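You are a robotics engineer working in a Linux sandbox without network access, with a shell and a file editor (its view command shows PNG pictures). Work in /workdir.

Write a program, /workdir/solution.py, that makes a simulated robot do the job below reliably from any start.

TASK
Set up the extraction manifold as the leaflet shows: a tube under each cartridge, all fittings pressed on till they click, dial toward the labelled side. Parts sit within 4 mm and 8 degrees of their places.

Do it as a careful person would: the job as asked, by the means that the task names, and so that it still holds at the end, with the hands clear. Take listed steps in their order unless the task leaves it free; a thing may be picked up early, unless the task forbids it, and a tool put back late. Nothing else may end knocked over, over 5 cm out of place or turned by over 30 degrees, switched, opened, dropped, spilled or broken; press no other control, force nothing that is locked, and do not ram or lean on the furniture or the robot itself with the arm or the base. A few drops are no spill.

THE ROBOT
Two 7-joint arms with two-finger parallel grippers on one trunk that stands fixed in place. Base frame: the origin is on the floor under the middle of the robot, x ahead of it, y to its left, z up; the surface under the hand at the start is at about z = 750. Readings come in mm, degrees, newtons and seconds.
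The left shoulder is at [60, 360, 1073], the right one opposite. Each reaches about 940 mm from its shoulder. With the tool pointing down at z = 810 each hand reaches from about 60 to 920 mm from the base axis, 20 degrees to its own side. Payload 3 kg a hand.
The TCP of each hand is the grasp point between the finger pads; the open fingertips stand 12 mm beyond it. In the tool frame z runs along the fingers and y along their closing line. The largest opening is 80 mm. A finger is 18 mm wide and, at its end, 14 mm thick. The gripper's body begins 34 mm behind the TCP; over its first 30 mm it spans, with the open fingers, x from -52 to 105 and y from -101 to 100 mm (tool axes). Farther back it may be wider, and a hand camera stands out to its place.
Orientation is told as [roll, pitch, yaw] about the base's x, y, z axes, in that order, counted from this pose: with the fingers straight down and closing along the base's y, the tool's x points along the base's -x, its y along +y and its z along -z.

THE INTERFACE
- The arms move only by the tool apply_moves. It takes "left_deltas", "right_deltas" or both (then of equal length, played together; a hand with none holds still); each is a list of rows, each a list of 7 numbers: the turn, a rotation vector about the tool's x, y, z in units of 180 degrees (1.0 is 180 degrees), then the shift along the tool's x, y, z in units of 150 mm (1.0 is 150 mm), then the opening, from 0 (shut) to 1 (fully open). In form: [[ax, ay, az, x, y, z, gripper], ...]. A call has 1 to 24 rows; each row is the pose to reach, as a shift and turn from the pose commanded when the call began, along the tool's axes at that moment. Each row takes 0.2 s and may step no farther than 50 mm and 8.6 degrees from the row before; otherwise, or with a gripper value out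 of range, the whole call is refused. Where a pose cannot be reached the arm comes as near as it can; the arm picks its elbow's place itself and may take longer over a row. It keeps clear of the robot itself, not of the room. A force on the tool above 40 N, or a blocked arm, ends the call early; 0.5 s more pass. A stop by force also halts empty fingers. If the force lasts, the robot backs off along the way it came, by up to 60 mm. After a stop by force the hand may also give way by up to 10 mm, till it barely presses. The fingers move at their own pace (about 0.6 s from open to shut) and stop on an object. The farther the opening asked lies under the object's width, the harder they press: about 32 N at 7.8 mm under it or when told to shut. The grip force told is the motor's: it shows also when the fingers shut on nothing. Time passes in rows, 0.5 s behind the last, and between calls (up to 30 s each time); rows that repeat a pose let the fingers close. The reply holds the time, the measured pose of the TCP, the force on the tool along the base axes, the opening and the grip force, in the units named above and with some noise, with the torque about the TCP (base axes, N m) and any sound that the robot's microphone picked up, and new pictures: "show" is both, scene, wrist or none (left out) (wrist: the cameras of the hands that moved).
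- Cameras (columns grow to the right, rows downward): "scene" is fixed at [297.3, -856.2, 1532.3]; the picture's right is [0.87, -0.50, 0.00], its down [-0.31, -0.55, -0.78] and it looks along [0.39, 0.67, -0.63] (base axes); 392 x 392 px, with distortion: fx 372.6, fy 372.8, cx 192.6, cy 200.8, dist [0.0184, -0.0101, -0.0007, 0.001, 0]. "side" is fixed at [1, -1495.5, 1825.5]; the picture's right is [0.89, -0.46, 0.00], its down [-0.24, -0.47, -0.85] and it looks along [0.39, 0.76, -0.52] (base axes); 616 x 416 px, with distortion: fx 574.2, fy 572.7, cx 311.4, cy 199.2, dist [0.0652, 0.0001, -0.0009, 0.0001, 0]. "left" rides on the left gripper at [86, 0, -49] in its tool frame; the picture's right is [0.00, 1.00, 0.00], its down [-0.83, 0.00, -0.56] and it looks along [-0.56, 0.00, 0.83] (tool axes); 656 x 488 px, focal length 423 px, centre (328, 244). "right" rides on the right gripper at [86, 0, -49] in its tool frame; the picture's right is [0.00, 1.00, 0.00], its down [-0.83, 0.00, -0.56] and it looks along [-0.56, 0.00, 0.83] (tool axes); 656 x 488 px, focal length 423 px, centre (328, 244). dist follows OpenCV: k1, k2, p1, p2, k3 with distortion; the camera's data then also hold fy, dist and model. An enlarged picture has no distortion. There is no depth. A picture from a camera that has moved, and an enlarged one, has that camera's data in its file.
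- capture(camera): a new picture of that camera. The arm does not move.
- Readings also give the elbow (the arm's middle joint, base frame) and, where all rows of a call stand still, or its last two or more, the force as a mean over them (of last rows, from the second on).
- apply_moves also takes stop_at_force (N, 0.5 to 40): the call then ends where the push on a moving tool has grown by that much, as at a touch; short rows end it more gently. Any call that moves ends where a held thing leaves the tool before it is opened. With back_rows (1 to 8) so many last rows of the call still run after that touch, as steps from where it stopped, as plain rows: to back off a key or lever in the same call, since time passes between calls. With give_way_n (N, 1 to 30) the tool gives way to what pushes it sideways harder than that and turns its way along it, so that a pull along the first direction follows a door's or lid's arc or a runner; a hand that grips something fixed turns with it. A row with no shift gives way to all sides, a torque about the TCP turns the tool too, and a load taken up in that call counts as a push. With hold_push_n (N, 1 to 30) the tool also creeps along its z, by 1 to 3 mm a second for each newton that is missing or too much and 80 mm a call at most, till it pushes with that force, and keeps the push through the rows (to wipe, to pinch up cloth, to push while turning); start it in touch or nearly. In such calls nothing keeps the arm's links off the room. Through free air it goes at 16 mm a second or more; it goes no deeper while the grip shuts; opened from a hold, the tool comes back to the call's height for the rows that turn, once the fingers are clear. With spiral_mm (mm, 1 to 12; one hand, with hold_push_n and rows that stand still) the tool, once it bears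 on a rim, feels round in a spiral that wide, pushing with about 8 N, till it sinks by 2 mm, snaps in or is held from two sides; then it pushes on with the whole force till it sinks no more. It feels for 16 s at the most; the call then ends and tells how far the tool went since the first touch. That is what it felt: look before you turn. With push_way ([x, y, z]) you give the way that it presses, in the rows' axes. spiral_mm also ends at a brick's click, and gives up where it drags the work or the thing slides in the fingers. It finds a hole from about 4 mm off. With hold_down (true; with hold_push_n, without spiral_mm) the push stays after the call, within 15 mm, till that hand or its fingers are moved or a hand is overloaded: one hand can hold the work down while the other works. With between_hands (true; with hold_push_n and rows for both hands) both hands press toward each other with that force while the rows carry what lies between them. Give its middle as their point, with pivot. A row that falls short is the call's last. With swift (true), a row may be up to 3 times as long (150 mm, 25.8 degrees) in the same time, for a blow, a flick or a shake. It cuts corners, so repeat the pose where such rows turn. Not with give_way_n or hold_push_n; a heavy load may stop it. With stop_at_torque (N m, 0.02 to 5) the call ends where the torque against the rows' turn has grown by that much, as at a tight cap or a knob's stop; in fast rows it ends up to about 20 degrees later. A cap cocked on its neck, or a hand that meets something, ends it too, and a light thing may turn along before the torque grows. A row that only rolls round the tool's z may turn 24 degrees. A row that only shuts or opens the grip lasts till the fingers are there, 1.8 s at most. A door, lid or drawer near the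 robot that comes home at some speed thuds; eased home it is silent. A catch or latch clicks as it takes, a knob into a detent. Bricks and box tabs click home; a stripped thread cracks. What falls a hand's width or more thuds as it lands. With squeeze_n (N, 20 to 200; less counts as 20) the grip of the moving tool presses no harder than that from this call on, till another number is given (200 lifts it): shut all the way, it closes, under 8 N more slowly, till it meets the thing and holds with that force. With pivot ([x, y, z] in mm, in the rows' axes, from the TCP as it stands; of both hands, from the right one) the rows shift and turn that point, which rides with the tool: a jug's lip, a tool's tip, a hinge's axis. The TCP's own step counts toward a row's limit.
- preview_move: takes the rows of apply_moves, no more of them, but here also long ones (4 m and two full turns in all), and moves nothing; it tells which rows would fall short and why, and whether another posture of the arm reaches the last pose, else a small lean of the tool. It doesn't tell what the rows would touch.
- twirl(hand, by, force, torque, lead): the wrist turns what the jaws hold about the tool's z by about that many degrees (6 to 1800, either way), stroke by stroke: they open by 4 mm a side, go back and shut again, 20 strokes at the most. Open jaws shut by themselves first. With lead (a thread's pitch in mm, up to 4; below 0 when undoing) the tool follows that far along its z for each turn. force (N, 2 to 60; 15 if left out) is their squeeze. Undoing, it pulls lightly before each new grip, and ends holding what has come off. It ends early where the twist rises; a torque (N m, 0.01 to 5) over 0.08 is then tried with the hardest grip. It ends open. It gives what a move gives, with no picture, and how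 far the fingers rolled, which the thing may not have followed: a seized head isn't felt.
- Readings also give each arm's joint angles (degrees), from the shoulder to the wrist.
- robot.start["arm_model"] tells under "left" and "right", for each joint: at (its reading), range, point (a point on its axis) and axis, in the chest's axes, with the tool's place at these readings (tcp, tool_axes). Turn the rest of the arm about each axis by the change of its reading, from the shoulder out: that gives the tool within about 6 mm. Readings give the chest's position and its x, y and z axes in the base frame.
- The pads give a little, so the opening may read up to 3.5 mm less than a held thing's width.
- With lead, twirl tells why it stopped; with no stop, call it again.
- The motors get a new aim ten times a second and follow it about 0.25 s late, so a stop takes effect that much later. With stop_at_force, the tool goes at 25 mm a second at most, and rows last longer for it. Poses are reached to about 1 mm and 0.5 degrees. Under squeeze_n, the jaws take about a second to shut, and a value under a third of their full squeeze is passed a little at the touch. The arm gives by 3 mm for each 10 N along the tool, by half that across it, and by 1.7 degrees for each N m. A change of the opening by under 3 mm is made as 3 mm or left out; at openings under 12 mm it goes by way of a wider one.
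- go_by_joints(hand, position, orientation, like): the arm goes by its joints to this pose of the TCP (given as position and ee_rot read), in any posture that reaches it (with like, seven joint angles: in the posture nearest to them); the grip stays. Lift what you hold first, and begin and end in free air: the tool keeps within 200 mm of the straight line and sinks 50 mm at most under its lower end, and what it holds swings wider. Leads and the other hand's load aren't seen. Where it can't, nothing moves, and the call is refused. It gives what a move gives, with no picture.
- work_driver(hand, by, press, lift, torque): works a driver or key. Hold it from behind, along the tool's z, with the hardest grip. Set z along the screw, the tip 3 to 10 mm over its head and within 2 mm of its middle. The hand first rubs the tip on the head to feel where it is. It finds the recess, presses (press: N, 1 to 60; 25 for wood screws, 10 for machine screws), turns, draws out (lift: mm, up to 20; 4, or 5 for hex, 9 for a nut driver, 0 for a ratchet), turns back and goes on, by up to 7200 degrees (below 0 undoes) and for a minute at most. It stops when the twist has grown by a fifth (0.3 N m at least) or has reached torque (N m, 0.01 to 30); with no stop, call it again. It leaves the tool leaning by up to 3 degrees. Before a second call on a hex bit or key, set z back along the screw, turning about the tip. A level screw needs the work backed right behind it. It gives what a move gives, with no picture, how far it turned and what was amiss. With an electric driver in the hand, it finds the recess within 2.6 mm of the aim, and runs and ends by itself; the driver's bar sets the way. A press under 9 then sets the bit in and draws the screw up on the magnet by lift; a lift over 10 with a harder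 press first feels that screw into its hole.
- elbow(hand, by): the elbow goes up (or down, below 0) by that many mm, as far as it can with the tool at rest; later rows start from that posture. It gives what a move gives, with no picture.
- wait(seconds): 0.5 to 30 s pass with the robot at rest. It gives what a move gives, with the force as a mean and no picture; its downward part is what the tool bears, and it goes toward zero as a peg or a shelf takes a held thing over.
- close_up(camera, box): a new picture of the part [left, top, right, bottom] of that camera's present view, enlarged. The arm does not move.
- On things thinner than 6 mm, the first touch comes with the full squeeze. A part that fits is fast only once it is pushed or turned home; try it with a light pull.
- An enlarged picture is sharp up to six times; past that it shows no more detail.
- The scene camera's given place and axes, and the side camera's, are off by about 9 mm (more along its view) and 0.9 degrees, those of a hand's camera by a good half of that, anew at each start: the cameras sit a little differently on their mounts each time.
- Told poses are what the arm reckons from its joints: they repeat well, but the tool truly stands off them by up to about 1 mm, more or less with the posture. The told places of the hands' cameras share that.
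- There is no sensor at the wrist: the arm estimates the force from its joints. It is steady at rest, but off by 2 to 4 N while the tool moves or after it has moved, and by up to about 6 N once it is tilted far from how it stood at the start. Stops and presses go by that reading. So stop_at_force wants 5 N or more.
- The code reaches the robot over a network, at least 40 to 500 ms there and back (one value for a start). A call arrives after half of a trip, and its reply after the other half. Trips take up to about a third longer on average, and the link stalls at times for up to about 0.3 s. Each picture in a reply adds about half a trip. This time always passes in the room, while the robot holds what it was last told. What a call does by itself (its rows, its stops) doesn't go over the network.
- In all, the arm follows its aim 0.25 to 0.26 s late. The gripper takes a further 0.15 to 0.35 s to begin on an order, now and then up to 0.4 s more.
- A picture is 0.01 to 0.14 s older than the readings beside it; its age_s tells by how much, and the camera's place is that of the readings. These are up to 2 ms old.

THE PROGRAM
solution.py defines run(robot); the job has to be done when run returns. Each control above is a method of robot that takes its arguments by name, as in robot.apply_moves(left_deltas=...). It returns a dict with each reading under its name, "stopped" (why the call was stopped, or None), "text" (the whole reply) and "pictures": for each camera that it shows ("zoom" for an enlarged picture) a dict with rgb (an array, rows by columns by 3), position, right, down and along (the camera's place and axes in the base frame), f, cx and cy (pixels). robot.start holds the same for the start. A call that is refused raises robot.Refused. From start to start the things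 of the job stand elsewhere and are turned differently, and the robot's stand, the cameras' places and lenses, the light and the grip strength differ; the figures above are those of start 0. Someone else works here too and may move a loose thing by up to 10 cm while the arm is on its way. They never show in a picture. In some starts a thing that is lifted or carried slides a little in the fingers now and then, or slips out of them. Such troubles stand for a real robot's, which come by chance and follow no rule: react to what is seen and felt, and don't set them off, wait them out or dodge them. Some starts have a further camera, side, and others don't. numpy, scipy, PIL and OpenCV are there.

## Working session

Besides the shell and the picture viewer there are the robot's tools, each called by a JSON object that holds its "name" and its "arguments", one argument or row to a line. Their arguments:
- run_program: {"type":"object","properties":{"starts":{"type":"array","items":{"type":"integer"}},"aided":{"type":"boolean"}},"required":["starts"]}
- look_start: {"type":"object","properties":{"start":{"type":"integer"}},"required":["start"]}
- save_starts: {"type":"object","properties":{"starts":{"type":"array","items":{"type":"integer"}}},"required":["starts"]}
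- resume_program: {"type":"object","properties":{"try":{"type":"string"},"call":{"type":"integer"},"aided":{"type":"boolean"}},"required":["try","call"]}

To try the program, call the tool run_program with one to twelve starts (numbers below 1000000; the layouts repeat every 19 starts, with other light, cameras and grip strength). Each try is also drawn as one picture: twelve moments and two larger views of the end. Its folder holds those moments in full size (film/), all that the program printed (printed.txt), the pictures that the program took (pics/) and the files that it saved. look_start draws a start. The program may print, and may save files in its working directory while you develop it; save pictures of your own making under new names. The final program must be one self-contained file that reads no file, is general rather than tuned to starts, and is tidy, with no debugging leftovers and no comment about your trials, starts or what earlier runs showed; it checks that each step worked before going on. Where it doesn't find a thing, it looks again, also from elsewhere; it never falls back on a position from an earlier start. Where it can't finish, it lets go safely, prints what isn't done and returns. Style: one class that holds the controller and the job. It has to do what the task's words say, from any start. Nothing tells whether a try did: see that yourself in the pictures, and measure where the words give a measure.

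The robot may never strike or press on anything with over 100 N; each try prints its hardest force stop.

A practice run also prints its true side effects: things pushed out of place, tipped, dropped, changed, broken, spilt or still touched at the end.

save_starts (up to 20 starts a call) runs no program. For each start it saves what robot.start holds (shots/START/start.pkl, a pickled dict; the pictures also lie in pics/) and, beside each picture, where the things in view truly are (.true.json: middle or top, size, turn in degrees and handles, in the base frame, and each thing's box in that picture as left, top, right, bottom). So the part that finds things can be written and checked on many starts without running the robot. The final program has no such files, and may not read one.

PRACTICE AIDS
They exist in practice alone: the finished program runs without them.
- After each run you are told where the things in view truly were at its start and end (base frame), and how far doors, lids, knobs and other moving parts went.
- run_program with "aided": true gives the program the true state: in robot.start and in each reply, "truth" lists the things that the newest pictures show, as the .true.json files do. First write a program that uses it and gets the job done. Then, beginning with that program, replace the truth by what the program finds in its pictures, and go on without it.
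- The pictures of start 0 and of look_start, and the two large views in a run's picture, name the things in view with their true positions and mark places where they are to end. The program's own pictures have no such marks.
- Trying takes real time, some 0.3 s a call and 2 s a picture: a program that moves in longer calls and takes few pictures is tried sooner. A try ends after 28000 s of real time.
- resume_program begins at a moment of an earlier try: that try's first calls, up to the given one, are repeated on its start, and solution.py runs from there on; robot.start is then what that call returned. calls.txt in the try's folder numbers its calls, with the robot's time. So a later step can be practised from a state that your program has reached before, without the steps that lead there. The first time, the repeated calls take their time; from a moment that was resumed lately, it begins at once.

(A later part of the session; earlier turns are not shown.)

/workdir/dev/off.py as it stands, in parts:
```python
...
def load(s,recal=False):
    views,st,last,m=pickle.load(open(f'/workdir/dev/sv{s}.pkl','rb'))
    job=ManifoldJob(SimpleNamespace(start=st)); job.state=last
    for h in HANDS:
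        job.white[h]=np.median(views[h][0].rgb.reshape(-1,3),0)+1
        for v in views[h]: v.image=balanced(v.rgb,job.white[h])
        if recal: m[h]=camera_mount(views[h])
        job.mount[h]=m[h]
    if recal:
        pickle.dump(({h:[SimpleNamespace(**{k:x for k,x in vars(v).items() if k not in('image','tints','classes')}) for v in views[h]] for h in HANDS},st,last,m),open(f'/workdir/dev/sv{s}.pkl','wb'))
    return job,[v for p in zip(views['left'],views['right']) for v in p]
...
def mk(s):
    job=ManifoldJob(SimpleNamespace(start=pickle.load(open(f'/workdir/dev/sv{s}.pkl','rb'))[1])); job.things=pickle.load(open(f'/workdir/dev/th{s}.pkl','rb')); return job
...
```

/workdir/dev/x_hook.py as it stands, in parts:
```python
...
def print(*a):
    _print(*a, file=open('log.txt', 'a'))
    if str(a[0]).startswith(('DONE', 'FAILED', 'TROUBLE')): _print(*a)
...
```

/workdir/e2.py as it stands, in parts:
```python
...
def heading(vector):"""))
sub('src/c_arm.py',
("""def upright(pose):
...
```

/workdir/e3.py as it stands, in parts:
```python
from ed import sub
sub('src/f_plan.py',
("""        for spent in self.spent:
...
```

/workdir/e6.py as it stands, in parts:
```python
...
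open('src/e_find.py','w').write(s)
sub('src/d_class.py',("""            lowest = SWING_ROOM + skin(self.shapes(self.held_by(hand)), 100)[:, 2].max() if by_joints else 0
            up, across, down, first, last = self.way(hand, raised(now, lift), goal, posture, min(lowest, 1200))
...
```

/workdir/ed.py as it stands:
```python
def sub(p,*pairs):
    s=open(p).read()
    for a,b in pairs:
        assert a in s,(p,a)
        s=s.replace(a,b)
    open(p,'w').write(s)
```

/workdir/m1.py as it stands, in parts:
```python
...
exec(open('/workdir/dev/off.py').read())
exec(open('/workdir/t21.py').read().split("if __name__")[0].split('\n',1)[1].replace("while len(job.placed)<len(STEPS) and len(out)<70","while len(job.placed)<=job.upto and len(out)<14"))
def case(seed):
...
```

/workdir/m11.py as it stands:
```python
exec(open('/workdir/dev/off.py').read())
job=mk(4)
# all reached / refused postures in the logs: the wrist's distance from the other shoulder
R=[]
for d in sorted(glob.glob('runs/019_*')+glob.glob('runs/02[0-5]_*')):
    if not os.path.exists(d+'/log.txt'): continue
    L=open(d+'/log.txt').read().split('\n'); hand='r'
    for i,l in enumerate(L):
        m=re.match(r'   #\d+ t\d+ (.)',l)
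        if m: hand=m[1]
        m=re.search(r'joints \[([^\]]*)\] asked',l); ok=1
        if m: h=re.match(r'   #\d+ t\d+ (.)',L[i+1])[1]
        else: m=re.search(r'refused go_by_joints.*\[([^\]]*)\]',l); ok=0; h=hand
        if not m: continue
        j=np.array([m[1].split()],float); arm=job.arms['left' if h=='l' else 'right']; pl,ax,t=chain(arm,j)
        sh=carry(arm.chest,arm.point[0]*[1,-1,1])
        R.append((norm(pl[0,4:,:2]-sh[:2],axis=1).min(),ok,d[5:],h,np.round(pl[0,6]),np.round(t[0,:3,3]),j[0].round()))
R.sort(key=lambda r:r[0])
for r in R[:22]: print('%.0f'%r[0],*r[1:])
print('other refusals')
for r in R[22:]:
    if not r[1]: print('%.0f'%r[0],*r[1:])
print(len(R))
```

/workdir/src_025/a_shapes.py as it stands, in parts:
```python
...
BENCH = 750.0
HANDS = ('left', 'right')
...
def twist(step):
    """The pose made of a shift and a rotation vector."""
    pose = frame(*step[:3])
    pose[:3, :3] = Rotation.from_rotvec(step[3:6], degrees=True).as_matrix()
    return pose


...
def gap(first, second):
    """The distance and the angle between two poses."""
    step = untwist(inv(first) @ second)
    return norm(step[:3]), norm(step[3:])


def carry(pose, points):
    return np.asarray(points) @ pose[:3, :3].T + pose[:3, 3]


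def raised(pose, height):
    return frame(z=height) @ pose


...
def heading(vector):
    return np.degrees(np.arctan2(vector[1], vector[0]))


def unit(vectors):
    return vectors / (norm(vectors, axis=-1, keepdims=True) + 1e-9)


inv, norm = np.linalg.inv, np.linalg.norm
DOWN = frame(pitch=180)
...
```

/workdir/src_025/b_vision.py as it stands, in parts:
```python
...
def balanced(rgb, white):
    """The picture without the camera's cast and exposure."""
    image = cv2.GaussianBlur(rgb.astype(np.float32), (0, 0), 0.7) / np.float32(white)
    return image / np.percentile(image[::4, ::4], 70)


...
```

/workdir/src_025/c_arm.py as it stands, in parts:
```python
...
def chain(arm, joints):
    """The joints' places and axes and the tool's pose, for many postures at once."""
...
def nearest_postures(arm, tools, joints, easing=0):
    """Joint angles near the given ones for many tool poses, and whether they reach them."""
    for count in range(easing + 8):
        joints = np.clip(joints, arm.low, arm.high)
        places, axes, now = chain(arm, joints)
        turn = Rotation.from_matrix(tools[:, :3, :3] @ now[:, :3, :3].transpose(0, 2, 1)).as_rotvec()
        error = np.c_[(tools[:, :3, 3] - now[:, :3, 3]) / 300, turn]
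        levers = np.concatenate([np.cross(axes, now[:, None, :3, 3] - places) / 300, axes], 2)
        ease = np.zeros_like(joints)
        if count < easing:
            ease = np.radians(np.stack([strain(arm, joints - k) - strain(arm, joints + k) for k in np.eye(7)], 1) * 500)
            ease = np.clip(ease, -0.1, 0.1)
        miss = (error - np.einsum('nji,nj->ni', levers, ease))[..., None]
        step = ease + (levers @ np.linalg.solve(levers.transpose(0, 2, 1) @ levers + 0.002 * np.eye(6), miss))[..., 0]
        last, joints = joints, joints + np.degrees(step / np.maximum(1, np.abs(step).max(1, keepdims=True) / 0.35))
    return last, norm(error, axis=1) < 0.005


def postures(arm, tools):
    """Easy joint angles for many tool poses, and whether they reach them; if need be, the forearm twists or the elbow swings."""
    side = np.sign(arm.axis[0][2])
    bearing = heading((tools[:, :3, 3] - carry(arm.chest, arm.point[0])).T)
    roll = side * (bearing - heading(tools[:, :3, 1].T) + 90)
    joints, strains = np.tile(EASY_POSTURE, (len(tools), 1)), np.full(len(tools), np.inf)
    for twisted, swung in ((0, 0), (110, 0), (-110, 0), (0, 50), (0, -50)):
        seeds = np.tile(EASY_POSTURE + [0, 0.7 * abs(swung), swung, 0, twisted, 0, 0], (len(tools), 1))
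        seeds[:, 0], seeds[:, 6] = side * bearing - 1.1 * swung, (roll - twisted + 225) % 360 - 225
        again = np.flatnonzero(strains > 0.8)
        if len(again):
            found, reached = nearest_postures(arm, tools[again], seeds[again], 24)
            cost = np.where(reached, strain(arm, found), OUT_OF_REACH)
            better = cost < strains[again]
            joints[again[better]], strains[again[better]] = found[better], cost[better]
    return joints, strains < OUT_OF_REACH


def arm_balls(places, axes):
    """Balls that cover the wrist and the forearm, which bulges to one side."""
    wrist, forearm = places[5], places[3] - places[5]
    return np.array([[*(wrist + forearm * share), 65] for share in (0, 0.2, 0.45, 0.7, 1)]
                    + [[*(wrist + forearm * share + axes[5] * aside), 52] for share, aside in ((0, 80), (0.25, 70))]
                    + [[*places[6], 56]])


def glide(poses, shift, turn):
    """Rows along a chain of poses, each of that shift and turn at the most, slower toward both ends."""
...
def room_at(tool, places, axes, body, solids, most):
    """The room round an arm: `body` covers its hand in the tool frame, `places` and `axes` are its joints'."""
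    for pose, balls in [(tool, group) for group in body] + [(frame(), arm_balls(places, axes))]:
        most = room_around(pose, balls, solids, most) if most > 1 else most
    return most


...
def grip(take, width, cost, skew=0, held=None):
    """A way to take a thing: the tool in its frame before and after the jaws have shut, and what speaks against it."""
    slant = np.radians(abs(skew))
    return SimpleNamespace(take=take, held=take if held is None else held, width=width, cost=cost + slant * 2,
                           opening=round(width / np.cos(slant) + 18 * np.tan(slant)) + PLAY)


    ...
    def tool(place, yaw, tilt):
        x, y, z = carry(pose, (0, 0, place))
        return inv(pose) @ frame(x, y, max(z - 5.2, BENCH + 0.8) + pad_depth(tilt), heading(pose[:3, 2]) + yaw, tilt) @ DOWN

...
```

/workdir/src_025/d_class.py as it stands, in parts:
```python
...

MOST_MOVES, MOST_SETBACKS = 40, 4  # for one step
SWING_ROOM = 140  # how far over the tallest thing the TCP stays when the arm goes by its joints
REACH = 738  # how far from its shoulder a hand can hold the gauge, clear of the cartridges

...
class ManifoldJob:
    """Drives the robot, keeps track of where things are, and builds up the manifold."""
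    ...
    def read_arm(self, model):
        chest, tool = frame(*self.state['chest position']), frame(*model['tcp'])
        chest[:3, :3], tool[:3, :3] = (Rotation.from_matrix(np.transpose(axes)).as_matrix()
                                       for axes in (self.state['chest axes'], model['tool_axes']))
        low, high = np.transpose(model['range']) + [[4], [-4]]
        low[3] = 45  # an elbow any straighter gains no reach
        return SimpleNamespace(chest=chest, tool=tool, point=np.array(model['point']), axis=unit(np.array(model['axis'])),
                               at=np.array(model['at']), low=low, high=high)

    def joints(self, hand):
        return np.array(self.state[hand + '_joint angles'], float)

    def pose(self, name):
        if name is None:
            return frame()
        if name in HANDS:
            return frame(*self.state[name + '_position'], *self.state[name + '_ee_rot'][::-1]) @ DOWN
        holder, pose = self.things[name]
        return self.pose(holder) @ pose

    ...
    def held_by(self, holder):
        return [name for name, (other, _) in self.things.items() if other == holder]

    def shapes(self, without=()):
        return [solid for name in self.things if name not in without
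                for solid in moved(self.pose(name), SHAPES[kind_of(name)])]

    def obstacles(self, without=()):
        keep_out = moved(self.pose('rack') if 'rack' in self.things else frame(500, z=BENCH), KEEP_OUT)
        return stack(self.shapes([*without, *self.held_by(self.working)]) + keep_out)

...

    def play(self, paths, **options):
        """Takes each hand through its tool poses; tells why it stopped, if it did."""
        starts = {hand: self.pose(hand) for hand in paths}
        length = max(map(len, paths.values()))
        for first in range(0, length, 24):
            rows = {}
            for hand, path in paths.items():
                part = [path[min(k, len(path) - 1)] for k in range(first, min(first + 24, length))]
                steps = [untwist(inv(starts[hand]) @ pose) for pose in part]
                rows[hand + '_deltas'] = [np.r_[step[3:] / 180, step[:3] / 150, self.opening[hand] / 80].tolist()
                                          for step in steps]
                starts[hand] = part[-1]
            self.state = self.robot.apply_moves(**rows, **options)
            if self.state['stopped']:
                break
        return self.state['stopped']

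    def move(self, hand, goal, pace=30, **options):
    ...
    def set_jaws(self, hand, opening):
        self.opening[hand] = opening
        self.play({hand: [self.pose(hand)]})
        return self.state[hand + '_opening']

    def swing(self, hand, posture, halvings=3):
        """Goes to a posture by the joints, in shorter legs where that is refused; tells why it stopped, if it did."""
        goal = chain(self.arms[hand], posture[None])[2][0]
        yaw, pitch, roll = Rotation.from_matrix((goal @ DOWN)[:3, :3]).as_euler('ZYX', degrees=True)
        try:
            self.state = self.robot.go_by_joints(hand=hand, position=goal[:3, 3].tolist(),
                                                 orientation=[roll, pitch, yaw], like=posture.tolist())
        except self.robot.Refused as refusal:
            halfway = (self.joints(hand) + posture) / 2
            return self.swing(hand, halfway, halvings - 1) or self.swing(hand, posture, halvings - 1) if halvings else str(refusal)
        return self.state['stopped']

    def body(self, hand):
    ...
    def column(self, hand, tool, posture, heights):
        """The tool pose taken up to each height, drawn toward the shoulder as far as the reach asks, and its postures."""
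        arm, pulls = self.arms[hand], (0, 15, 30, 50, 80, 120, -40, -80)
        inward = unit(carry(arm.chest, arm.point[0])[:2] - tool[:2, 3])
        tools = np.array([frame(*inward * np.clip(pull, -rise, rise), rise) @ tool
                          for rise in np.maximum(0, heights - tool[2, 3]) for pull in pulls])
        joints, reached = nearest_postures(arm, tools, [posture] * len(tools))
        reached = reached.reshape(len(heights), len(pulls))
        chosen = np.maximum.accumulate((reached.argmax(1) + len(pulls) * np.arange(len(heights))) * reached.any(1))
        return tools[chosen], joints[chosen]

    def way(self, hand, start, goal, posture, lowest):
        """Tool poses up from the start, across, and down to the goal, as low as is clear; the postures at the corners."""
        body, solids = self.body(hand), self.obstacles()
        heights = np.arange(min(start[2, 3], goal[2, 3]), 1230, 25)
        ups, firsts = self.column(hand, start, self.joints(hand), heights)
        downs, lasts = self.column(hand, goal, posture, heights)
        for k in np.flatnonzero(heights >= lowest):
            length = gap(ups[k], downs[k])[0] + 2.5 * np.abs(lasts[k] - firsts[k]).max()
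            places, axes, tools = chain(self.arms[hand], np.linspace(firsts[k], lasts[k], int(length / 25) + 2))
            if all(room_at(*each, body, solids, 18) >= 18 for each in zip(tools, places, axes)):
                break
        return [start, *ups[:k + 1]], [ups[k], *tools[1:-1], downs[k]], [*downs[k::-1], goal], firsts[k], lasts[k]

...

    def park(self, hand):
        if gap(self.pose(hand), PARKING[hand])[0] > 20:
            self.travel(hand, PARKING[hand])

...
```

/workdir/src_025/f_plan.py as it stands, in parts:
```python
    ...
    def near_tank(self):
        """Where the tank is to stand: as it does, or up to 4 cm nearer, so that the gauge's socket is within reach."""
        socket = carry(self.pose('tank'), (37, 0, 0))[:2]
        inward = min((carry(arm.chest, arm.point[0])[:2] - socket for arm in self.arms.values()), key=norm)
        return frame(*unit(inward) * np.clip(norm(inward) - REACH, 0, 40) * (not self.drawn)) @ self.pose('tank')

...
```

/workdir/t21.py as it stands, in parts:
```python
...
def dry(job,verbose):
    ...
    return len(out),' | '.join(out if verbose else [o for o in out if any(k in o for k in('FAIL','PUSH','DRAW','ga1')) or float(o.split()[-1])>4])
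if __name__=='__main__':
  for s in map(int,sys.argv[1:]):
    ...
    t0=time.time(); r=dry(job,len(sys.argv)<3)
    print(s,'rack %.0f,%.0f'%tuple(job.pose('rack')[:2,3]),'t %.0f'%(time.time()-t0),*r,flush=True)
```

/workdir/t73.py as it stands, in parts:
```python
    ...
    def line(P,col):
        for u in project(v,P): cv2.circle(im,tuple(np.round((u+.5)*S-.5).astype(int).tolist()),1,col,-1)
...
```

View /workdir/start0/pics/000_side.png

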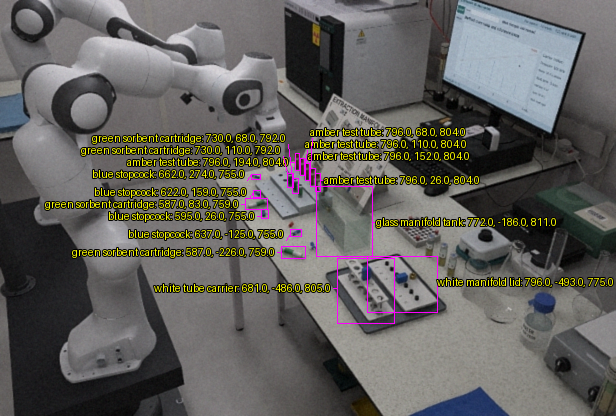

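```bash
cd /workdir && export OMP_NUM_THREADS=1 && python m11.py | cut -c1-150 | head -32; cat ed.py; sed -n 1,60p src/a_shapes.py
```

```text
135 0 025_start137 l [ 279. -323. 1135.] [ 334. -268. 1072.] [ 84.  48.  -9.  53. -36. 107. -61.]
149 0 025_start137 l [ 288. -337.  998.] [ 344. -281.  937.] [ 74.  58.   9.  53. -49. 103. -52.]
159 0 025_start137 l [ 289. -295. 1141.] [ 343. -239. 1078.] [ 82.  40.  -7.  65. -38. 104. -58.]
159 0 025_start137 l [ 289. -295. 1141.] [ 343. -239. 1078.] [ 82.  40.  -7.  65. -38. 104. -58.]
159 0 025_start137 l [ 289. -295. 1141.] [ 343. -239. 1078.] [ 82.  40.  -7.  65. -38. 104. -58.]
159 0 025_start137 l [ 292. -296. 1141.] [ 345. -239. 1078.] [ 82.  41.  -7.  64. -38. 104. -58.]
159 0 025_start137 l [ 292. -296. 1141.] [ 345. -239. 1078.] [ 82.  41.  -7.  64. -38. 104. -58.]
159 0 025_start137 l [ 292. -296. 1141.] [ 345. -239. 1078.] [ 82.  41.  -7.  64. -38. 104. -58.]
159 0 025_start137 l [ 292. -296. 1141.] [ 345. -239. 1078.] [ 82.  41.  -7.  64. -38. 104. -58.]
161 0 025_start137 l [ 291. -337.  939.] [ 345. -282.  875.] [ 68.  64.  18.  53. -55. 101. -47.]
167 0 025_start137 l [ 292. -336.  912.] [ 344. -281.  846.] [ 66.  67.  23.  52. -58. 100. -45.]
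187 0 025_start137 l [ 303. -285. 1141.] [ 350. -233. 1069.] [ 80.  37.  -7.  69. -33.  99. -60.]
188 1 025_start137 l [ 286. -249. 1140.] [ 340. -193. 1077.] [ 78.  29.  -2.  83. -41.  99. -53.]
188 1 025_start137 l [ 289. -250. 1141.] [ 342. -193. 1078.] [ 78.  29.  -3.  81. -40. 100. -53.]
206 1 022_start118 l [ 269. -228. 1115.] [ 333. -185. 1053.] [ 78.  22.  -1.  97. -46.  87. -55.]
210 0 022_start119 r [ 340.  276. 1141.] [ 392.  218. 1078.] [ 78.  39.  -7.  67. -39. 101. -59.]
210 0 022_start119 r [ 340.  276. 1141.] [ 392.  218. 1078.] [ 78.  39.  -7.  67. -39. 101. -59.]
214 1 025_start138 r [ 358.  289. 1166.] [ 405.  227. 1103.] [ 76.  47.  -7.  50. -39. 111. -62.]
214 1 025_start137 l [ 315. -275. 1142.] [ 355. -228. 1063.] [ 77.  34.  -6.  73. -28.  95. -62.]
222 1 025_start137 l [ 338. -268. 1144.] [ 382. -213. 1073.] [ 76.  36.  -6.  70. -34. 100. -37.]
231 1 025_start142 l [ 356. -303. 1117.] [ 428. -273. 1054.] [ 76.  38.  -6.  75. -48.  78. -71.]
233 1 022_start110 r [ 258.  238. 1193.] [ 334.  256. 1130.] [ 67.  10.   7. 107. -62.  52. -84.]
other refusals
239 0 022_start116 l [ 374. -278. 1138.] [ 436. -229. 1077.] [ 76.  38.  -8.  70. -44.  91. -66.]
239 0 022_start116 l [ 374. -278. 1138.] [ 436. -229. 1077.] [ 76.  38.  -8.  70. -44.  91. -66.]
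239 0 022_start116 l [ 374. -278. 1138.] [ 436. -229. 1077.] [ 76.  38.  -8.  70. -44.  91. -66.]
239 0 022_start116 l [ 374. -278. 1138.] [ 436. -229. 1077.] [ 76.  38.  -8.  70. -44.  91. -66.]
251 0 022_start119 r [ 372.  355. 1127.] [ 444.  355. 1058.] [ 73.  44.  -6.  64. -45.  61. -92.]
251 0 022_start119 r [ 372.  355. 1127.] [ 444.  355. 1058.] [ 73.  44.  -6.  64. -45.  61. -92.]
251 0 022_start119 r [ 372.  355. 1127.] [ 444.  355. 1058.] [ 73.  44.  -6.  64. -45.  61. -92.]
251 0 022_start119 r [ 372.  355. 1127.] [ 444.  355. 1058.] [ 73.  44.  -6.  64. -45.  61. -92.]
252 0 022_start119 r [ 371.  354. 1128.] [ 444.  355. 1058.] [ 73.  44.  -6.  65. -45.  60. -92.]
def sub(p,*pairs):
    s=open(p).read()
    for a,b in pairs:
        assert a in s,(p,a)
        s=s.replace(a,b)
    open(p,'w').write(s)
"""Sets up a solid-phase extraction manifold with two arms and their hand cameras.

Every thing is a few boxes and rods. These shapes are fitted to the edges in the
pictures, and they are the obstacles by which grips and ways are chosen. A part
that lies on the bench is first stood up in the rack and then taken from above.

Lengths are in mm, angles in degrees, poses are 4 x 4 matrices. A thing's own frame
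has its origin at its foot or tip, z up, x to its back and y toward place 1.
"""
import collections
import functools
import itertools
from types import SimpleNamespace

import cv2
import numpy as np
from scipy import ndimage
from scipy.optimize import least_squares
from scipy.spatial.transform import Rotation

BENCH = 750.0
HANDS = ('left', 'right')
PLACES = (81, 53, 25, -25, -53, -81)


# ---------------------------------------------------------------- poses

def frame(x=0.0, y=0.0, z=0.0, yaw=0.0, pitch=0.0, roll=0.0):
    pose = np.eye(4)
    if yaw or pitch or roll:
        pose[:3, :3] = Rotation.from_euler('ZYX', [yaw, pitch, roll], degrees=True).as_matrix()
    pose[:3, 3] = x, y, z
    return pose


def twist(step):
    """The pose made of a shift and a rotation vector."""
    pose = frame(*step[:3])
    pose[:3, :3] = Rotation.from_rotvec(step[3:6], degrees=True).as_matrix()
    return pose


def untwist(pose):
    return np.r_[pose[:3, 3], Rotation.from_matrix(pose[:3, :3]).as_rotvec(degrees=True)]


def gap(first, second):
    """The distance and the angle between two poses."""
    step = untwist(inv(first) @ second)
    return norm(step[:3]), norm(step[3:])


def carry(pose, points):
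    return np.asarray(points) @ pose[:3, :3].T + pose[:3, 3]


def raised(pose, height):
    return frame(z=height) @ pose
```

```bash
cd /workdir && export OMP_NUM_THREADS=1 && python m11.py | cut -c1-150 | tail -n +33 | uniq | head -20; cat > e8.py <<'E'
from ed import sub
sub('src/c_arm.py',
("""    return last, norm(error, axis=1) < 0.005
""","""    clear = norm(places[:, 4:, :2] - arm.other_shoulder, axis=2).min(1) > 260
    return last, clear & (norm(error, axis=1) < 0.005)
"""),
("""    bearing = heading((tools[:, :3, 3] - carry(arm.chest, arm.point[0])).T)
""","""    bearing = heading((tools[:, :2, 3] - arm.shoulder).T)
"""),
('''def arm_balls(places, axes):''','''def straight_legs(arm, first, last):
    """Postures from the first to the last, in short legs, that keep the TCP on the straight line."""
    joints = np.linspace(first, last, int(np.abs(last - first).max() / 28) + 2)
    tools = chain(arm, joints)[2]
    tools[:, :3, 3] = np.linspace(tools[0, :3, 3], tools[-1, :3, 3], len(tools))
    return nearest_postures(arm, tools, joints)[0]


def arm_balls(places, axes):'''))
sub('src/d_class.py',
("MOST_MOVES, MOST_SETBACKS = 40, 4","MOST_MOVES, MOST_SETBACKS = 40, 7"),
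("SWING_ROOM = 140  # how far over the tallest thing the TCP stays when the arm goes by its joints",
 "SWING_ROOM = 140  # how far over the tallest thing the TCP stays in a long swing by the joints"),
("""        return SimpleNamespace(chest=chest, tool=tool, point=np.array(model['point']), axis=unit(np.array(model['axis'])),
                               at=np.array(model['at']), low=low, high=high)
""","""        point = np.array(model['point'])
        shoulder, other_shoulder = carry(chest, [point[0], point[0] * (1, -1, 1)])[:, :2]
        return SimpleNamespace(chest=chest, tool=tool, point=point, axis=unit(np.array(model['axis'])), at=np.array(model['at']),
                               low=low, high=high, shoulder=shoulder, other_shoulder=other_shoulder)
"""),
("unit(carry(arm.chest, arm.point[0])[:2] - tool[:2, 3])","unit(arm.shoulder - tool[:2, 3])"),
("""            self.state = self.robot.apply_moves(**rows, **options)
            if self.state['stopped']:
                break
        return self.state['stopped']
""","""            if self.after(self.robot.apply_moves(**rows, **options)):
                break
        return self.state['stopped']
"""),
('''    def play(self, paths, **options):''','''    def after(self, reply):
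        """Takes in the reply to a move; tells why it stopped, if it did."""
        self.state = reply
        if 'left the tool' in (reply['stopped'] or ''):
            raise RuntimeError('a thing has slipped out of the jaws')
        return reply['stopped']

    def play(self, paths, **options):'''),
("""            self.state = self.robot.go_by_joints(hand=hand, position=goal[:3, 3].tolist(),
                                                 orientation=[roll, pitch, yaw], like=posture.tolist())
""","""            return self.after(self.robot.go_by_joints(hand=hand, position=goal[:3, 3].tolist(),
                                                      orientation=[roll, pitch, yaw], like=posture.tolist()))
"""),
("""if halvings else str(refusal)
        return self.state['stopped']
""","""if halvings else str(refusal)
"""))
s=open('src/d_class.py').read()
a=s.index("    def way(self, hand"); b=s.index("    def park(self")
s=s[:a]+'''    def way(self, hand, start, goal, posture, lowest, margin):
        """Tool poses up from the start, across, and down to the goal, as low as is clear; the postures between the legs across."""
        arm, body, solids = self.arms[hand], self.body(hand), self.obstacles()
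        heights = np.arange(min(start[2, 3], goal[2, 3]), 1230, 15)
        ups, firsts = self.column(hand, start, self.joints(hand), heights)
        downs, lasts = self.column(hand, goal, posture, heights)
        for k in np.flatnonzero(heights >= lowest):
            corners = straight_legs(arm, firsts[k], lasts[k]) if self.held_by(hand) else np.array([firsts[k], lasts[k]])
            length = gap(ups[k], downs[k])[0] + 2.5 * np.abs(lasts[k] - firsts[k]).max()
            between = interp1d(np.linspace(0, 1, len(corners)), corners, axis=0)(np.linspace(0, 1, int(length / 25) + 2))
            places, axes, tools = chain(arm, between)
            if all(room_at(*each, body, solids, margin) >= margin for each in zip(tools, places, axes)):
                break
        return [start, *ups[:k + 1]], [ups[k], *tools[1:-1], downs[k]], [*downs[k::-1], goal], corners

    def travel(self, hand, goal, lift=0):
        """Goes straight up by `lift`, then over everything to the goal; by the joints where the forearm has to twist.

        A load is carried low, straight and gently. An empty hand goes by its joints in one long swing, high up.
        """
        (posture,), _ = postures(self.arms[hand], goal[None])
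        tops = [pose[2, 3] + np.abs(pose[2, :3]) @ half for *_, pose, half in self.shapes()]
        pace, high = (0.6, 0) if self.held_by(hand) else (1, min(max(tops, default=np.inf) + SWING_ROOM, 1200))
        for by_joints in (False, True):
            now = self.pose(hand)
            up, across, down, corners = self.way(hand, raised(now, lift), goal, posture, by_joints * high, 24 if by_joints else 18)
            rise = (glide([now, up[0]], 30, 6) if lift else []) + glide(up, 60 * pace, 12)
            if by_joints:
                stop = self.play({hand: rise}, swift=True)
                for corner in corners[1:]:
                    stop = stop or self.swing(hand, corner)
                stop = stop or self.play({hand: glide([self.pose(hand), *down[1:]], 60 * pace, 12)}, swift=True)
            elif np.all(np.ptp(corners[:, [2, 4]], axis=0) < (25, 35)):
                rows = rise + [up[-1]] + glide(across, 80 * pace ** 1.5, 16 * pace) + [down[0]] + glide(down, 45, 12)
                stop, lift = self.play({hand: rows}, swift=True), 0
            else:
                continue
            if stop:
                raise RuntimeError(f'the {hand} arm was stopped on its way: {stop}')
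            if np.all(np.less(gap(self.pose(hand), goal), (8, 3))):
                return
        raise RuntimeError(f'the {hand} arm does not get there')

'''+s[b:]
open('src/d_class.py','w').write(s)
sub('src/a_shapes.py',("from scipy.optimize import","from scipy.interpolate import interp1d\nfrom scipy.optimize import"))
sub('src/f_plan.py',("(carry(arm.chest, arm.point[0])[:2] - socket for arm","(arm.shoulder - socket for arm"))
sub('dev/off.py',("    for h in HANDS:\n        for v in views[h]: v.image=balanced(v.rgb,job.white[h])\n    return job,[v for p in zip(views['left'],views['right']) for v in p]\ndef count",
"    for h in HANDS:\n        for v in views[h]: v.image=balanced(v.rgb,job.white[h])\n        a=job.arms[h]; a.shoulder,a.other_shoulder=carry(a.chest,[a.point[0],a.point[0]*(1,-1,1)])[:,:2]\n    return job,[v for p in zip(views['left'],views['right']) for v in p]\ndef count"))
E
python e8.py; grep -n "def heading" -A3 src/a_shapes.py
cat > n4.py <<'E'
# loaded ways in a dry run: heights, legs, straightness
exec(open('/workdir/t21.py').read().split("if __name__")[0])
def put_hand(job,hand,tool,j):
    y,p,r=Rotation.from_matrix((tool@DOWN)[:3,:3]).as_euler('ZYX',degrees=True)
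    job.state=dict(job.state); job.state[hand+'_position']=tool[:3,3]; job.state[hand+'_ee_rot']=[r,p,y]; job.state[hand+'_joint angles']=j
_plan=ManifoldJob.plan
def plan(job,step):
    m=_plan(job,step)
    if m.name=='tank' or job.things[m.name][0] in HANDS: return m
    keep=(job.state,dict(job.things),job.working,dict(job.opening))
    a=job.pose(m.name)@m.grip.held; seat=job.pose(m.host)@m.seat; hand=m.hand; arm=job.arms[hand]
    put_hand(job,hand,a,postures(arm,a[None])[0][0]); job.state[hand+'_opening']=m.grip.width; job.opening[hand]=0; job.working=hand
    job.things[m.name]=(hand,inv(m.grip.held))
    goal=raised(seat,m.depth+(45 if m.depth and m.host=='rack' else 18))@m.grip.held
    post=postures(arm,goal[None])[0][0]; t0=time.time()
    up,across,down,c=job.way(hand,raised(a,m.lift),goal,post,0,18); tw=not np.all(np.ptp(c[:,[2,4]],axis=0)<(25,35))
    if tw: up,across,down,c=job.way(hand,raised(a,m.lift),goal,post,0,24)
    P=np.array([t[:3,3] for t in across]); d=unit(P[-1]-P[0]); dev=norm(np.cross(P-P[0],d),axis=1).max()
    R=carry(inv(job.pose('rack')),P); near=R[:,0]<-30
    print('W',job.s,m.name[:5],m.host[:4],'J' if tw else 'C','legs',len(c)-1,'maxleg %.0f'%np.abs(np.diff(c,axis=0)).max(),'h %.0f %.0f'%(R[0,2],R[-1,2]),'goal %.0f'%(goal[2,3]-750),'dev %.0f'%dev,'near %.0f'%(R[near,2].max() if near.any() else 0),'t %.1f'%(time.time()-t0),flush=True)
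    job.state,job.things,job.working,job.opening=keep
    return m
ManifoldJob.plan=plan
for s in map(int,sys.argv[1:]):
    job=mk(s); job.s=s; t0=time.time(); r=dry(job,False)
    print(s,'rack %.0f,%.0f'%tuple(job.pose('rack')[:2,3]),'t %.0f'%(time.time()-t0),*r,flush=True)
E
(python n4.py 0 1 2 3 4 5 6 7 8 9 > o1.txt 2>&1 &  python n4.py 10 11 12 13 14 15 16 17 18 > o2.txt 2>&1; wait); grep -hv "^W" o1.txt o2.txt | cut -c1-220; grep "^W 0 " o1.txt
```

```text
252 0 022_start119 r [ 371.  354. 1128.] [ 444.  355. 1058.] [ 73.  44.  -6.  65. -45.  60. -92.]
256 0 022_start119 r [ 360.  257. 1143.] [ 399.  208. 1065.] [ 75.  34.  -8.  73. -29.  94. -19.]
265 0 022_start110 r [ 378.  353. 1102.] [ 443.  355. 1026.] [ 71.  45.  -4.  66. -40.  58. -95.]
269 0 022_start112 l [ 409. -266. 1141.] [ 457. -204. 1078.] [ 73.  44.  -9.  58. -39. 102. -63.]
270 0 022_start112 l [ 408. -264. 1141.] [ 456. -204. 1078.] [ 73.  44.  -8.  60. -39. 102. -63.]
359 0 022_start118 l [390. -12. 953.] [453. -15. 875.] [ 75.  31. -12. 122. 104. -29. -48.]
360 0 022_start118 l [379.  -2. 978.] [442.  -5. 900.] [ 79.  27. -16. 125. 108. -29. -52.]
361 0 022_start118 l [390. -14. 928.] [453. -16. 850.] [ 74.  35. -10. 122.  98. -29. -40.]
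367 0 022_start118 l [ 353.   23. 1002.] [417.  19. 925.] [ 88.  20. -23. 132. 109. -29. -52.]
380 0 022_start118 r [385. -17. 926.] [448. -21. 849.] [ 76.  33. -14. 128.  98. -29. -34.]
390 0 022_start120 l [429.  -3. 953.] [492.  -7. 875.] [ 65.  32.  -6. 120.  98. -29. -48.]
391 0 024_start129 l [ 429. -121. 1114.] [ 469.  -70. 1037.] [ 59.  17.  -1. 103. -38.  78. -56.]
392 0 022_start120 l [434.  -8. 928.] [497. -12. 850.] [ 63.  36.  -5. 118.  94. -29. -44.]
421 0 024_start126 r [ 391.   71. 1153.] [ 453.   83. 1075.] [144.  33. -95. 133.  15.  21.  33.]
423 0 022_start120 l [ 460.  -64. 1146.] [ 505.  -22. 1068.] [123.  39. -84. 114.   1.  57.  84.]
434 0 022_start119 l [422.  75. 998.] [490.  90. 926.] [ 87.  28. -34. 128. 114. -28. -51.]
440 0 022_start119 l [ 397.   96. 1001.] [460. 109. 925.] [ 86.  20. -31. 135. 111. -29. -48.]
441 0 022_start116 l [ 423.   71. 1027.] [487.  70. 949.] [ 66.  16. -12. 130. 106. -29. -60.]
447 0 025_start138 r [ 442.   70. 1152.] [ 504.   83. 1075.] [130.  30. -86. 127.  14.  19.  30.]
449 0 022_start117 l [ 446.   61. 1028.] [509.  61. 950.] [ 65.  20. -14. 123. 114. -28. -70.]
66:def heading(vector):
67-    return np.degrees(np.arctan2(vector[1], vector[0]))
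68-
69-
0 rack 662,-16 t 59 38 ta R 86/-0>86/-0 @83,-189 0.1 DRAW 26 | tu3 R 30/-25>-79/-25 5.4 | ga1 R -176/16r16>-86/15r16 @134,2 13.6 | ga1 R 88/8r-15>-152/8r-15 @134,2 3.9 | ga1 R -150/8>-4/8 1.6
1 rack 662,-115 t 47 36 tu5 R 45/-25>-45/-25 @139,-40 21.2 PUSH st -42,-11 | tu5 R -45/-25>-45/-25 @103,-57 14.2 PUSH st -42,0 | st5 R -160/40>90/41 @-80,-112 5.6 | ta R 90/0>90/0 @97,-197 0.1 DRAW 10 | ga1 R -90/-0>30/-
2 rack 560,-16 t 30 31 pl1 R 5/-20>65/-20 @-65,218 4.6 | st2 L 59/20>-1/20 @-80,112 4.4 | ga1 R -0/8>-1/8 0.8
3 rack 564,35 t 45 32 ga1 L -90/-0>-60/0 @134,2 1.2 | ga1 R 30/8>1/8 0.9
4 rack 462,-16 t 35 32 st3 L -15/-20>-15/-20 @-86,-202 4.9 | ca3 R 135/0>75/-0 @32,251 2.1 PUSH ca -61,0 | ga1 R -4/15r-16>-4/15r-16 1.4
5 rack 513,84 t 27 32 pl1 R -7/-20>-127/-20 @-67,-190 4.8 | ca5 L 56/20>-104/19 @-67,7 4.5 | ga1 L -2/8r-15>-6/8r-15 3.2
6 rack 512,-17 t 27 30 ga1 R -0/8>-4/8 0.8
7 rack 611,-65 t 24 29 ga1 R 1/8>0/8 0.8
8 rack 663,-66 t 44 34 ta R 90/0>90/0 @92,-197 0.1 DRAW 16 | ga1 R -90/8>120/8 @134,2 2.8 | ga1 R -150/8>-0/8 1.7
9 rack 562,-116 t 34 34 tu5 R 75/-0>105/-0 @39,-58 5.7 PUSH st -31,-31 | ca3 R 45/-0>75/-0 @-45,53 3.9 PUSH st -41,11 | ga1 R -3/8r-15>-5/8r-15 3.0
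10 rack 562,-66 t 50 40 tu5 R 45/-8>105/-8 @135,-36 18.0 PUSH ca -42,0 | tu5 R 105/-8>75/-8 @97,-36 12.8 PUSH ca -42,0 | tu5 R 75/-8>-15/-8 @59,-36 8.9 PUSH ca -42,0 | tu5 R -15/-8>45/-8 @6,-199 5.6 PUSH st -13,47 | ca3 
11 rack 513,34 t 36 34 tu5 L -60/-0>-30/-0 @47,-85 3.7 PUSH st -42,0 | ga1 R -2/8r-15>-3/8r-15 2.3
12 rack 462,83 t 38 36 tu5 L -60/0>-30/-0 @86,-33 11.5 PUSH st -40,-23 | tu5 L -45/-0>180/-0 @46,-201 5.0 PUSH st -44,25 | ga1 L -4/15r-15>-7/15r-16 1.6
13 rack 563,-16 t 34 33 pl1 L 91/20>-29/20 @-72,15 4.1 | ga1 R -0/8>2/8 0.9
14 rack 663,36 t 76 42 tu5 L -60/-16>-60/-16 @137,-35 19.8 PUSH ca -42,0 | tu5 L -60/-16>-30/-16 @99,-35 13.2 PUSH ca -42,0 | tu5 L -30/-16>-30/-16 @61,-35 8.1 PUSH ca -42,0 | ta R 88/-0>88/-0 @73,-206 0.3 DRAW 38 | ga1 
15 rack 512,84 t 27 30 ga1 L -2/8r-15>-8/8r-15 2.4
16 rack 512,-65 t 32 33 tu5 L -60/-0>-150/-0 @120,-34 16.6 PUSH st -41,-11 | ga1 R -4/15r-16>-4/15r-16 1.6
17 rack 613,-66 t 42 31 ga1 R -1/-0r-15>90/-0r-15 @134,2 1.7 | ga1 R 90/16>-2/16 0.8
18 rack 661,-16 t 47 36 ta R 91/0>91/0 @87,-208 0.1 DRAW 25 | tu3 R 30/-25>-74/-25 5.2 | ga1 R -90/16>-150/16 @134,2 4.7 | ga1 R -58/8r15>3/8r15 2.9
W 0 stopc rack C legs 5 maxleg 26 h 113 113 goal 31 dev 0 near 113 t 0.1
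W 0 stopc rack C legs 5 maxleg 25 h 113 113 goal 32 dev 2 near 113 t 0.1
W 0 plug  rack C legs 4 maxleg 27 h 100 100 goal 34 dev 1 near 100 t 0.1
W 0 carri tank C legs 1 maxleg 25 h 239 239 goal 230 dev 18 near 0 t 0.1
W 0 tube  carr C legs 2 maxleg 21 h 245 245 goal 184 dev 3 near 0 t 0.1
W 0 tube  carr C legs 3 maxleg 23 h 245 245 goal 185 dev 2 near 0 t 0.1
W 0 tube  carr C legs 4 maxleg 26 h 248 248 goal 188 dev 2 near 0 t 0.1
W 0 tube  rack C legs 1 maxleg 25 h 199 199 goal 183 dev 6 near 0 t 0.0
W 0 tube  carr C legs 2 maxleg 29 h 244 244 goal 184 dev 7 near 0 t 0.1
W 0 tube  rack C legs 2 maxleg 19 h 199 199 goal 183 dev 3 near 0 t 0.0
W 0 tube  carr C legs 2 maxleg 31 h 244 244 goal 184 dev 9 near 0 t 0.1
W 0 gauge rack J legs 9 maxleg 28 h 149 149 goal 134 dev 0 near 0 t 0.1
W 0 gauge rack C legs 5 maxleg 28 h 119 134 goal 134 dev 0 near 0 t 0.0
W 0 lid tank C legs 1 maxleg 24 h 191 191 goal 182 dev 17 near 0 t 0.1
W 0 stopc rack J legs 3 maxleg 30 h 100 100 goal 93 dev 10 near 100 t 0.1
W 0 stopc lid C legs 6 maxleg 24 h 187 198 goal 198 dev 0 near 0 t 0.1
W 0 stopc rack J legs 4 maxleg 25 h 55 93 goal 93 dev 5 near 75 t 0.1
W 0 stopc lid C legs 6 maxleg 24 h 232 232 goal 198 dev 0 near 0 t 0.1
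W 0 stopc rack J legs 3 maxleg 32 h 70 93 goal 93 dev 7 near 85 t 0.1
W 0 stopc lid C legs 4 maxleg 25 h 232 232 goal 198 dev 0 near 0 t 0.1
W 0 stopc rack C legs 2 maxleg 24 h 53 53 goal 31 dev 3 near 53 t 0.0
W 0 stopc rack J legs 4 maxleg 26 h 115 115 goal 93 dev 5 near 115 t 0.1
W 0 stopc lid C legs 6 maxleg 25 h 232 232 goal 198 dev 0 near 0 t 0.1
W 0 stopc rack C legs 2 maxleg 16 h 68 68 goal 31 dev 5 near 68 t 0.0
W 0 stopc rack J legs 4 maxleg 24 h 70 93 goal 93 dev 5 near 83 t 0.1
W 0 stopc lid C legs 6 maxleg 25 h 232 232 goal 198 dev 0 near 0 t 0.1
W 0 plug  rack J legs 3 maxleg 32 h 115 115 goal 85 dev 9 near 115 t 0.1
W 0 plug  lid C legs 3 maxleg 26 h 217 217 goal 183 dev 2 near 0 t 0.1
W 0 cartr stop C legs 2 maxleg 26 h 240 244 goal 245 dev 2 near 0 t 0.1
W 0 cartr stop C legs 1 maxleg 25 h 316 316 goal 246 dev 11 near 0 t 0.1
W 0 cartr rack J legs 3 maxleg 30 h 193 193 goal 138 dev 5 near 193 t 0.2
W 0 cartr stop C legs 3 maxleg 24 h 315 315 goal 245 dev 2 near 0 t 0.1
W 0 cartr rack C legs 4 maxleg 27 h 56 56 goal 34 dev 0 near 56 t 0.0
W 0 cartr rack J legs 4 maxleg 22 h 179 179 goal 138 dev 6 near 179 t 0.2
W 0 cartr stop C legs 3 maxleg 20 h 315 315 goal 245 dev 3 near 0 t 0.1
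W 0 cartr stop C legs 2 maxleg 28 h 317 317 goal 247 dev 10 near 0 t 0.2
W 0 gauge lid C legs 8 maxleg 25 h 299 299 goal 207 dev 0 near 0 t 0.2
```

```bash
cd /workdir && export OMP_NUM_THREADS=1 && grep -c FAIL o1.txt o2.txt; cat > n5.py <<'E'
import numpy as np,re
R=[l.split() for f in ('o1.txt','o2.txt') for l in open(f) if l.startswith('W')]
g=lambda r,k,o=1: float(r[r.index(k)+o])
for name,sel in (('near edge',[r for r in R if g(r,'near')>0]),('others',[r for r in R if g(r,'near')==0])):
    print(name,len(sel),'J',sum(r[4]=='J' for r in sel))
    for k,o in (('h',1),('h',2),('near',1),('legs',1),('maxleg',1),('dev',1),('t',1)): print('  ',k,o,np.percentile([g(r,k,o) for r in sel],[10,50,75,90,97,100]).round(1))
for r in sorted(R,key=lambda r:-g(r,'maxleg'))[:4]+sorted(R,key=lambda r:-g(r,'dev'))[:4]+sorted(R,key=lambda r:-g(r,'h'))[:4]+sorted(R,key=lambda r:-g(r,'near'))[:6]: print(*r)
E
python n5.py; cat > e9.py <<'E'
from ed import sub
s=open('src/d_class.py').read()
a=s.index("    def way(self, hand"); b=s.index("    def travel(self")
s=s[:a]+'''    def way(self, hand, start, goal, posture, lowest, margin):
        """Tool poses up from the start, across, and down to the goal, and the postures between which the way across runs.

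        It is as low as is clear; with a load, lowest at the end that is nearer to the bench's edge.
        """
        arm, body, solids, loaded = self.arms[hand], self.body(hand), self.obstacles(), self.held_by(hand)
        heights = np.arange(min(start[2, 3], goal[2, 3]), 1230, 15)
        ups, firsts = self.column(hand, start, self.joints(hand), heights)
        downs, lasts = self.column(hand, goal, posture, heights)
        levels = [(k, k) for k in np.flatnonzero(heights >= lowest)]
        if loaded:
            risks = [(tools[:, 2, 3] - BENCH) ** 3 / max(30, (inv(self.pose('rack')) @ tools[0])[0, 3] - EDGE) for tools in (ups, downs)]
            levels = sorted(itertools.product(*(np.unique(risk, return_index=True)[1] for risk in risks)),
                            key=lambda pair: risks[0][pair[0]] + risks[1][pair[1]])
        for up, down in levels:
            corners = straight_legs(arm, firsts[up], lasts[down]) if loaded else np.array([firsts[up], lasts[down]])
            length = gap(ups[up], downs[down])[0] + 2.5 * np.abs(corners[-1] - corners[0]).max()
            between = interp1d(np.linspace(0, 1, len(corners)), corners, axis=0)(np.linspace(0, 1, int(length / 25) + 2))
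            places, axes, tools = chain(arm, between)
            if all(room_at(*each, body, solids, margin) >= margin for each in zip(tools, places, axes)):
                break
        return [start, *ups[:up + 1]], [ups[up], *tools[1:-1], downs[down]], [*downs[down::-1], goal], corners

'''+s[b:]
open('src/d_class.py','w').write(s)
sub('src/d_class.py',("REACH = 738","EDGE = -140  # where the bench ends in front of the rack\nREACH = 738"))
E
python e9.py
(python n4.py 0 1 2 3 4 5 6 7 8 9 > o1.txt 2>&1 &  python n4.py 10 11 12 13 14 15 16 17 18 > o2.txt 2>&1; wait); grep -c FAIL o1.txt o2.txt; python n5.py
```

```text
o1.txt:0
o2.txt:0
near edge 215 J 143
   h 1 [ 40.   70.  102.5 132.8 172.7 239. ]
   h 2 [ 53.   93.  117.  138.  172.7 239. ]
   near 1 [ 53.   85.  111.  132.8 172.7 239. ]
   legs 1 [ 2.  4.  4.  5.  6. 10.]
   maxleg 1 [23. 27. 29. 32. 39. 45.]
   dev 1 [ 0.  6.  8. 11. 18. 24.]
   t 1 [0.  0.1 0.1 0.1 0.2 0.2]
others 404 J 15
   h 1 [187. 239. 245. 315. 315. 317.]
   h 2 [191. 242. 245. 315. 315. 317.]
   near 1 [0. 0. 0. 0. 0. 0.]
   legs 1 [ 1.  3.  4.  5.  6. 11.]
   maxleg 1 [19. 25. 27. 31. 37. 42.]
   dev 1 [ 0.  4.  7. 12. 15. 22.]
   t 1 [0.1 0.1 0.1 0.1 0.2 0.2]
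W 6 stopc rack J legs 4 maxleg 45 h 55 93 goal 93 dev 14 near 77 t 0.1
W 4 stopc rack J legs 3 maxleg 43 h 145 145 goal 93 dev 22 near 145 t 0.1
W 2 stopc rack J legs 3 maxleg 42 h 71 93 goal 93 dev 21 near 86 t 0.1
W 6 tube carr C legs 3 maxleg 42 h 243 243 goal 183 dev 13 near 0 t 0.1
W 4 stopc rack J legs 4 maxleg 40 h 146 146 goal 93 dev 24 near 146 t 0.1
W 3 carri tank C legs 1 maxleg 26 h 239 239 goal 230 dev 22 near 0 t 0.1
W 4 stopc rack J legs 3 maxleg 43 h 145 145 goal 93 dev 22 near 145 t 0.1
W 10 carri tank C legs 1 maxleg 28 h 239 239 goal 230 dev 22 near 0 t 0.1
W 0 cartr stop C legs 2 maxleg 28 h 317 317 goal 247 dev 10 near 0 t 0.2
W 14 cartr stop C legs 2 maxleg 23 h 317 317 goal 247 dev 5 near 0 t 0.1
W 14 cartr stop C legs 4 maxleg 24 h 317 317 goal 247 dev 4 near 0 t 0.1
W 18 cartr stop C legs 2 maxleg 30 h 317 316 goal 246 dev 12 near 0 t 0.2
W 14 cartr rack J legs 4 maxleg 23 h 239 239 goal 138 dev 4 near 239 t 0.2
W 5 cartr rack J legs 4 maxleg 27 h 209 209 goal 138 dev 9 near 209 t 0.2
W 14 cartr rack J legs 4 maxleg 22 h 194 194 goal 138 dev 6 near 194 t 0.1
W 0 cartr rack J legs 3 maxleg 30 h 193 193 goal 138 dev 5 near 193 t 0.2
W 8 cartr rack J legs 5 maxleg 24 h 179 179 goal 138 dev 4 near 180 t 0.2
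W 0 cartr rack J legs 4 maxleg 22 h 179 179 goal 138 dev 6 near 179 t 0.2
o1.txt:0
o2.txt:0
near edge 215 J 143
   h 1 [ 40.   59.  100.  139.4 160.  194. ]
   h 2 [ 32.4  93.  101.  138.  179.  299. ]
   near 1 [ 55.4  82.   99.  122.8 160.  226. ]
   legs 1 [ 2.  4.  4.  5.  6. 10.]
   maxleg 1 [23.  27.  29.  32.6 36.  45. ]
   dev 1 [ 0.  6.  8. 11. 16. 19.]
   t 1 [0.1 0.1 0.2 0.4 0.6 2.4]
others 404 J 15
   h 1 [120.  182.  215.8 244.  270.  300. ]
   h 2 [182. 247. 259. 345. 360. 361.]
   near 1 [0. 0. 0. 0. 0. 0.]
   legs 1 [ 1.  3.  4.  5.  6. 11.]
   maxleg 1 [20. 25. 27. 32. 36. 41.]
   dev 1 [ 0.   4.   7.  13.7 18.  26. ]
   t 1 [0.1 0.3 0.4 0.9 1.3 1.4]
W 6 stopc rack J legs 4 maxleg 45 h 55 93 goal 93 dev 14 near 77 t 0.1
W 2 stopc rack J legs 3 maxleg 43 h 56 101 goal 93 dev 18 near 86 t 0.1
W 15 cartr rack J legs 6 maxleg 42 h 59 138 goal 138 dev 14 near 98 t 0.1
W 15 plug lid C legs 3 maxleg 41 h 112 232 goal 183 dev 5 near 0 t 0.3
W 8 cartr stop C legs 1 maxleg 27 h 151 361 goal 246 dev 26 near 0 t 0.9
W 3 carri tank C legs 1 maxleg 26 h 224 239 goal 230 dev 22 near 0 t 0.2
W 6 cartr stop C legs 1 maxleg 26 h 150 345 goal 244 dev 22 near 0 t 0.6
W 10 carri tank C legs 1 maxleg 28 h 239 230 goal 230 dev 22 near 0 t 0.3
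W 4 cartr stop C legs 2 maxleg 16 h 300 330 goal 244 dev 6 near 0 t 0.9
W 12 cartr stop C legs 2 maxleg 31 h 300 315 goal 244 dev 7 near 0 t 1.1
W 5 gauge lid C legs 1 maxleg 27 h 299 239 goal 207 dev 11 near 0 t 0.7
W 15 gauge lid C legs 2 maxleg 28 h 299 299 goal 207 dev 5 near 0 t 1.0
W 14 cartr rack J legs 4 maxleg 22 h 194 299 goal 138 dev 4 near 226 t 2.4
W 14 cartr rack J legs 4 maxleg 22 h 194 194 goal 138 dev 6 near 194 t 0.9
W 5 cartr rack J legs 4 maxleg 24 h 149 269 goal 138 dev 7 near 186 t 1.1
W 0 cartr rack J legs 3 maxleg 28 h 134 239 goal 138 dev 8 near 170 t 0.6
W 11 cartr rack J legs 4 maxleg 28 h 164 138 goal 138 dev 10 near 164 t 0.6
W 11 cartr rack J legs 4 maxleg 26 h 164 164 goal 138 dev 10 near 164 t 0.8
```

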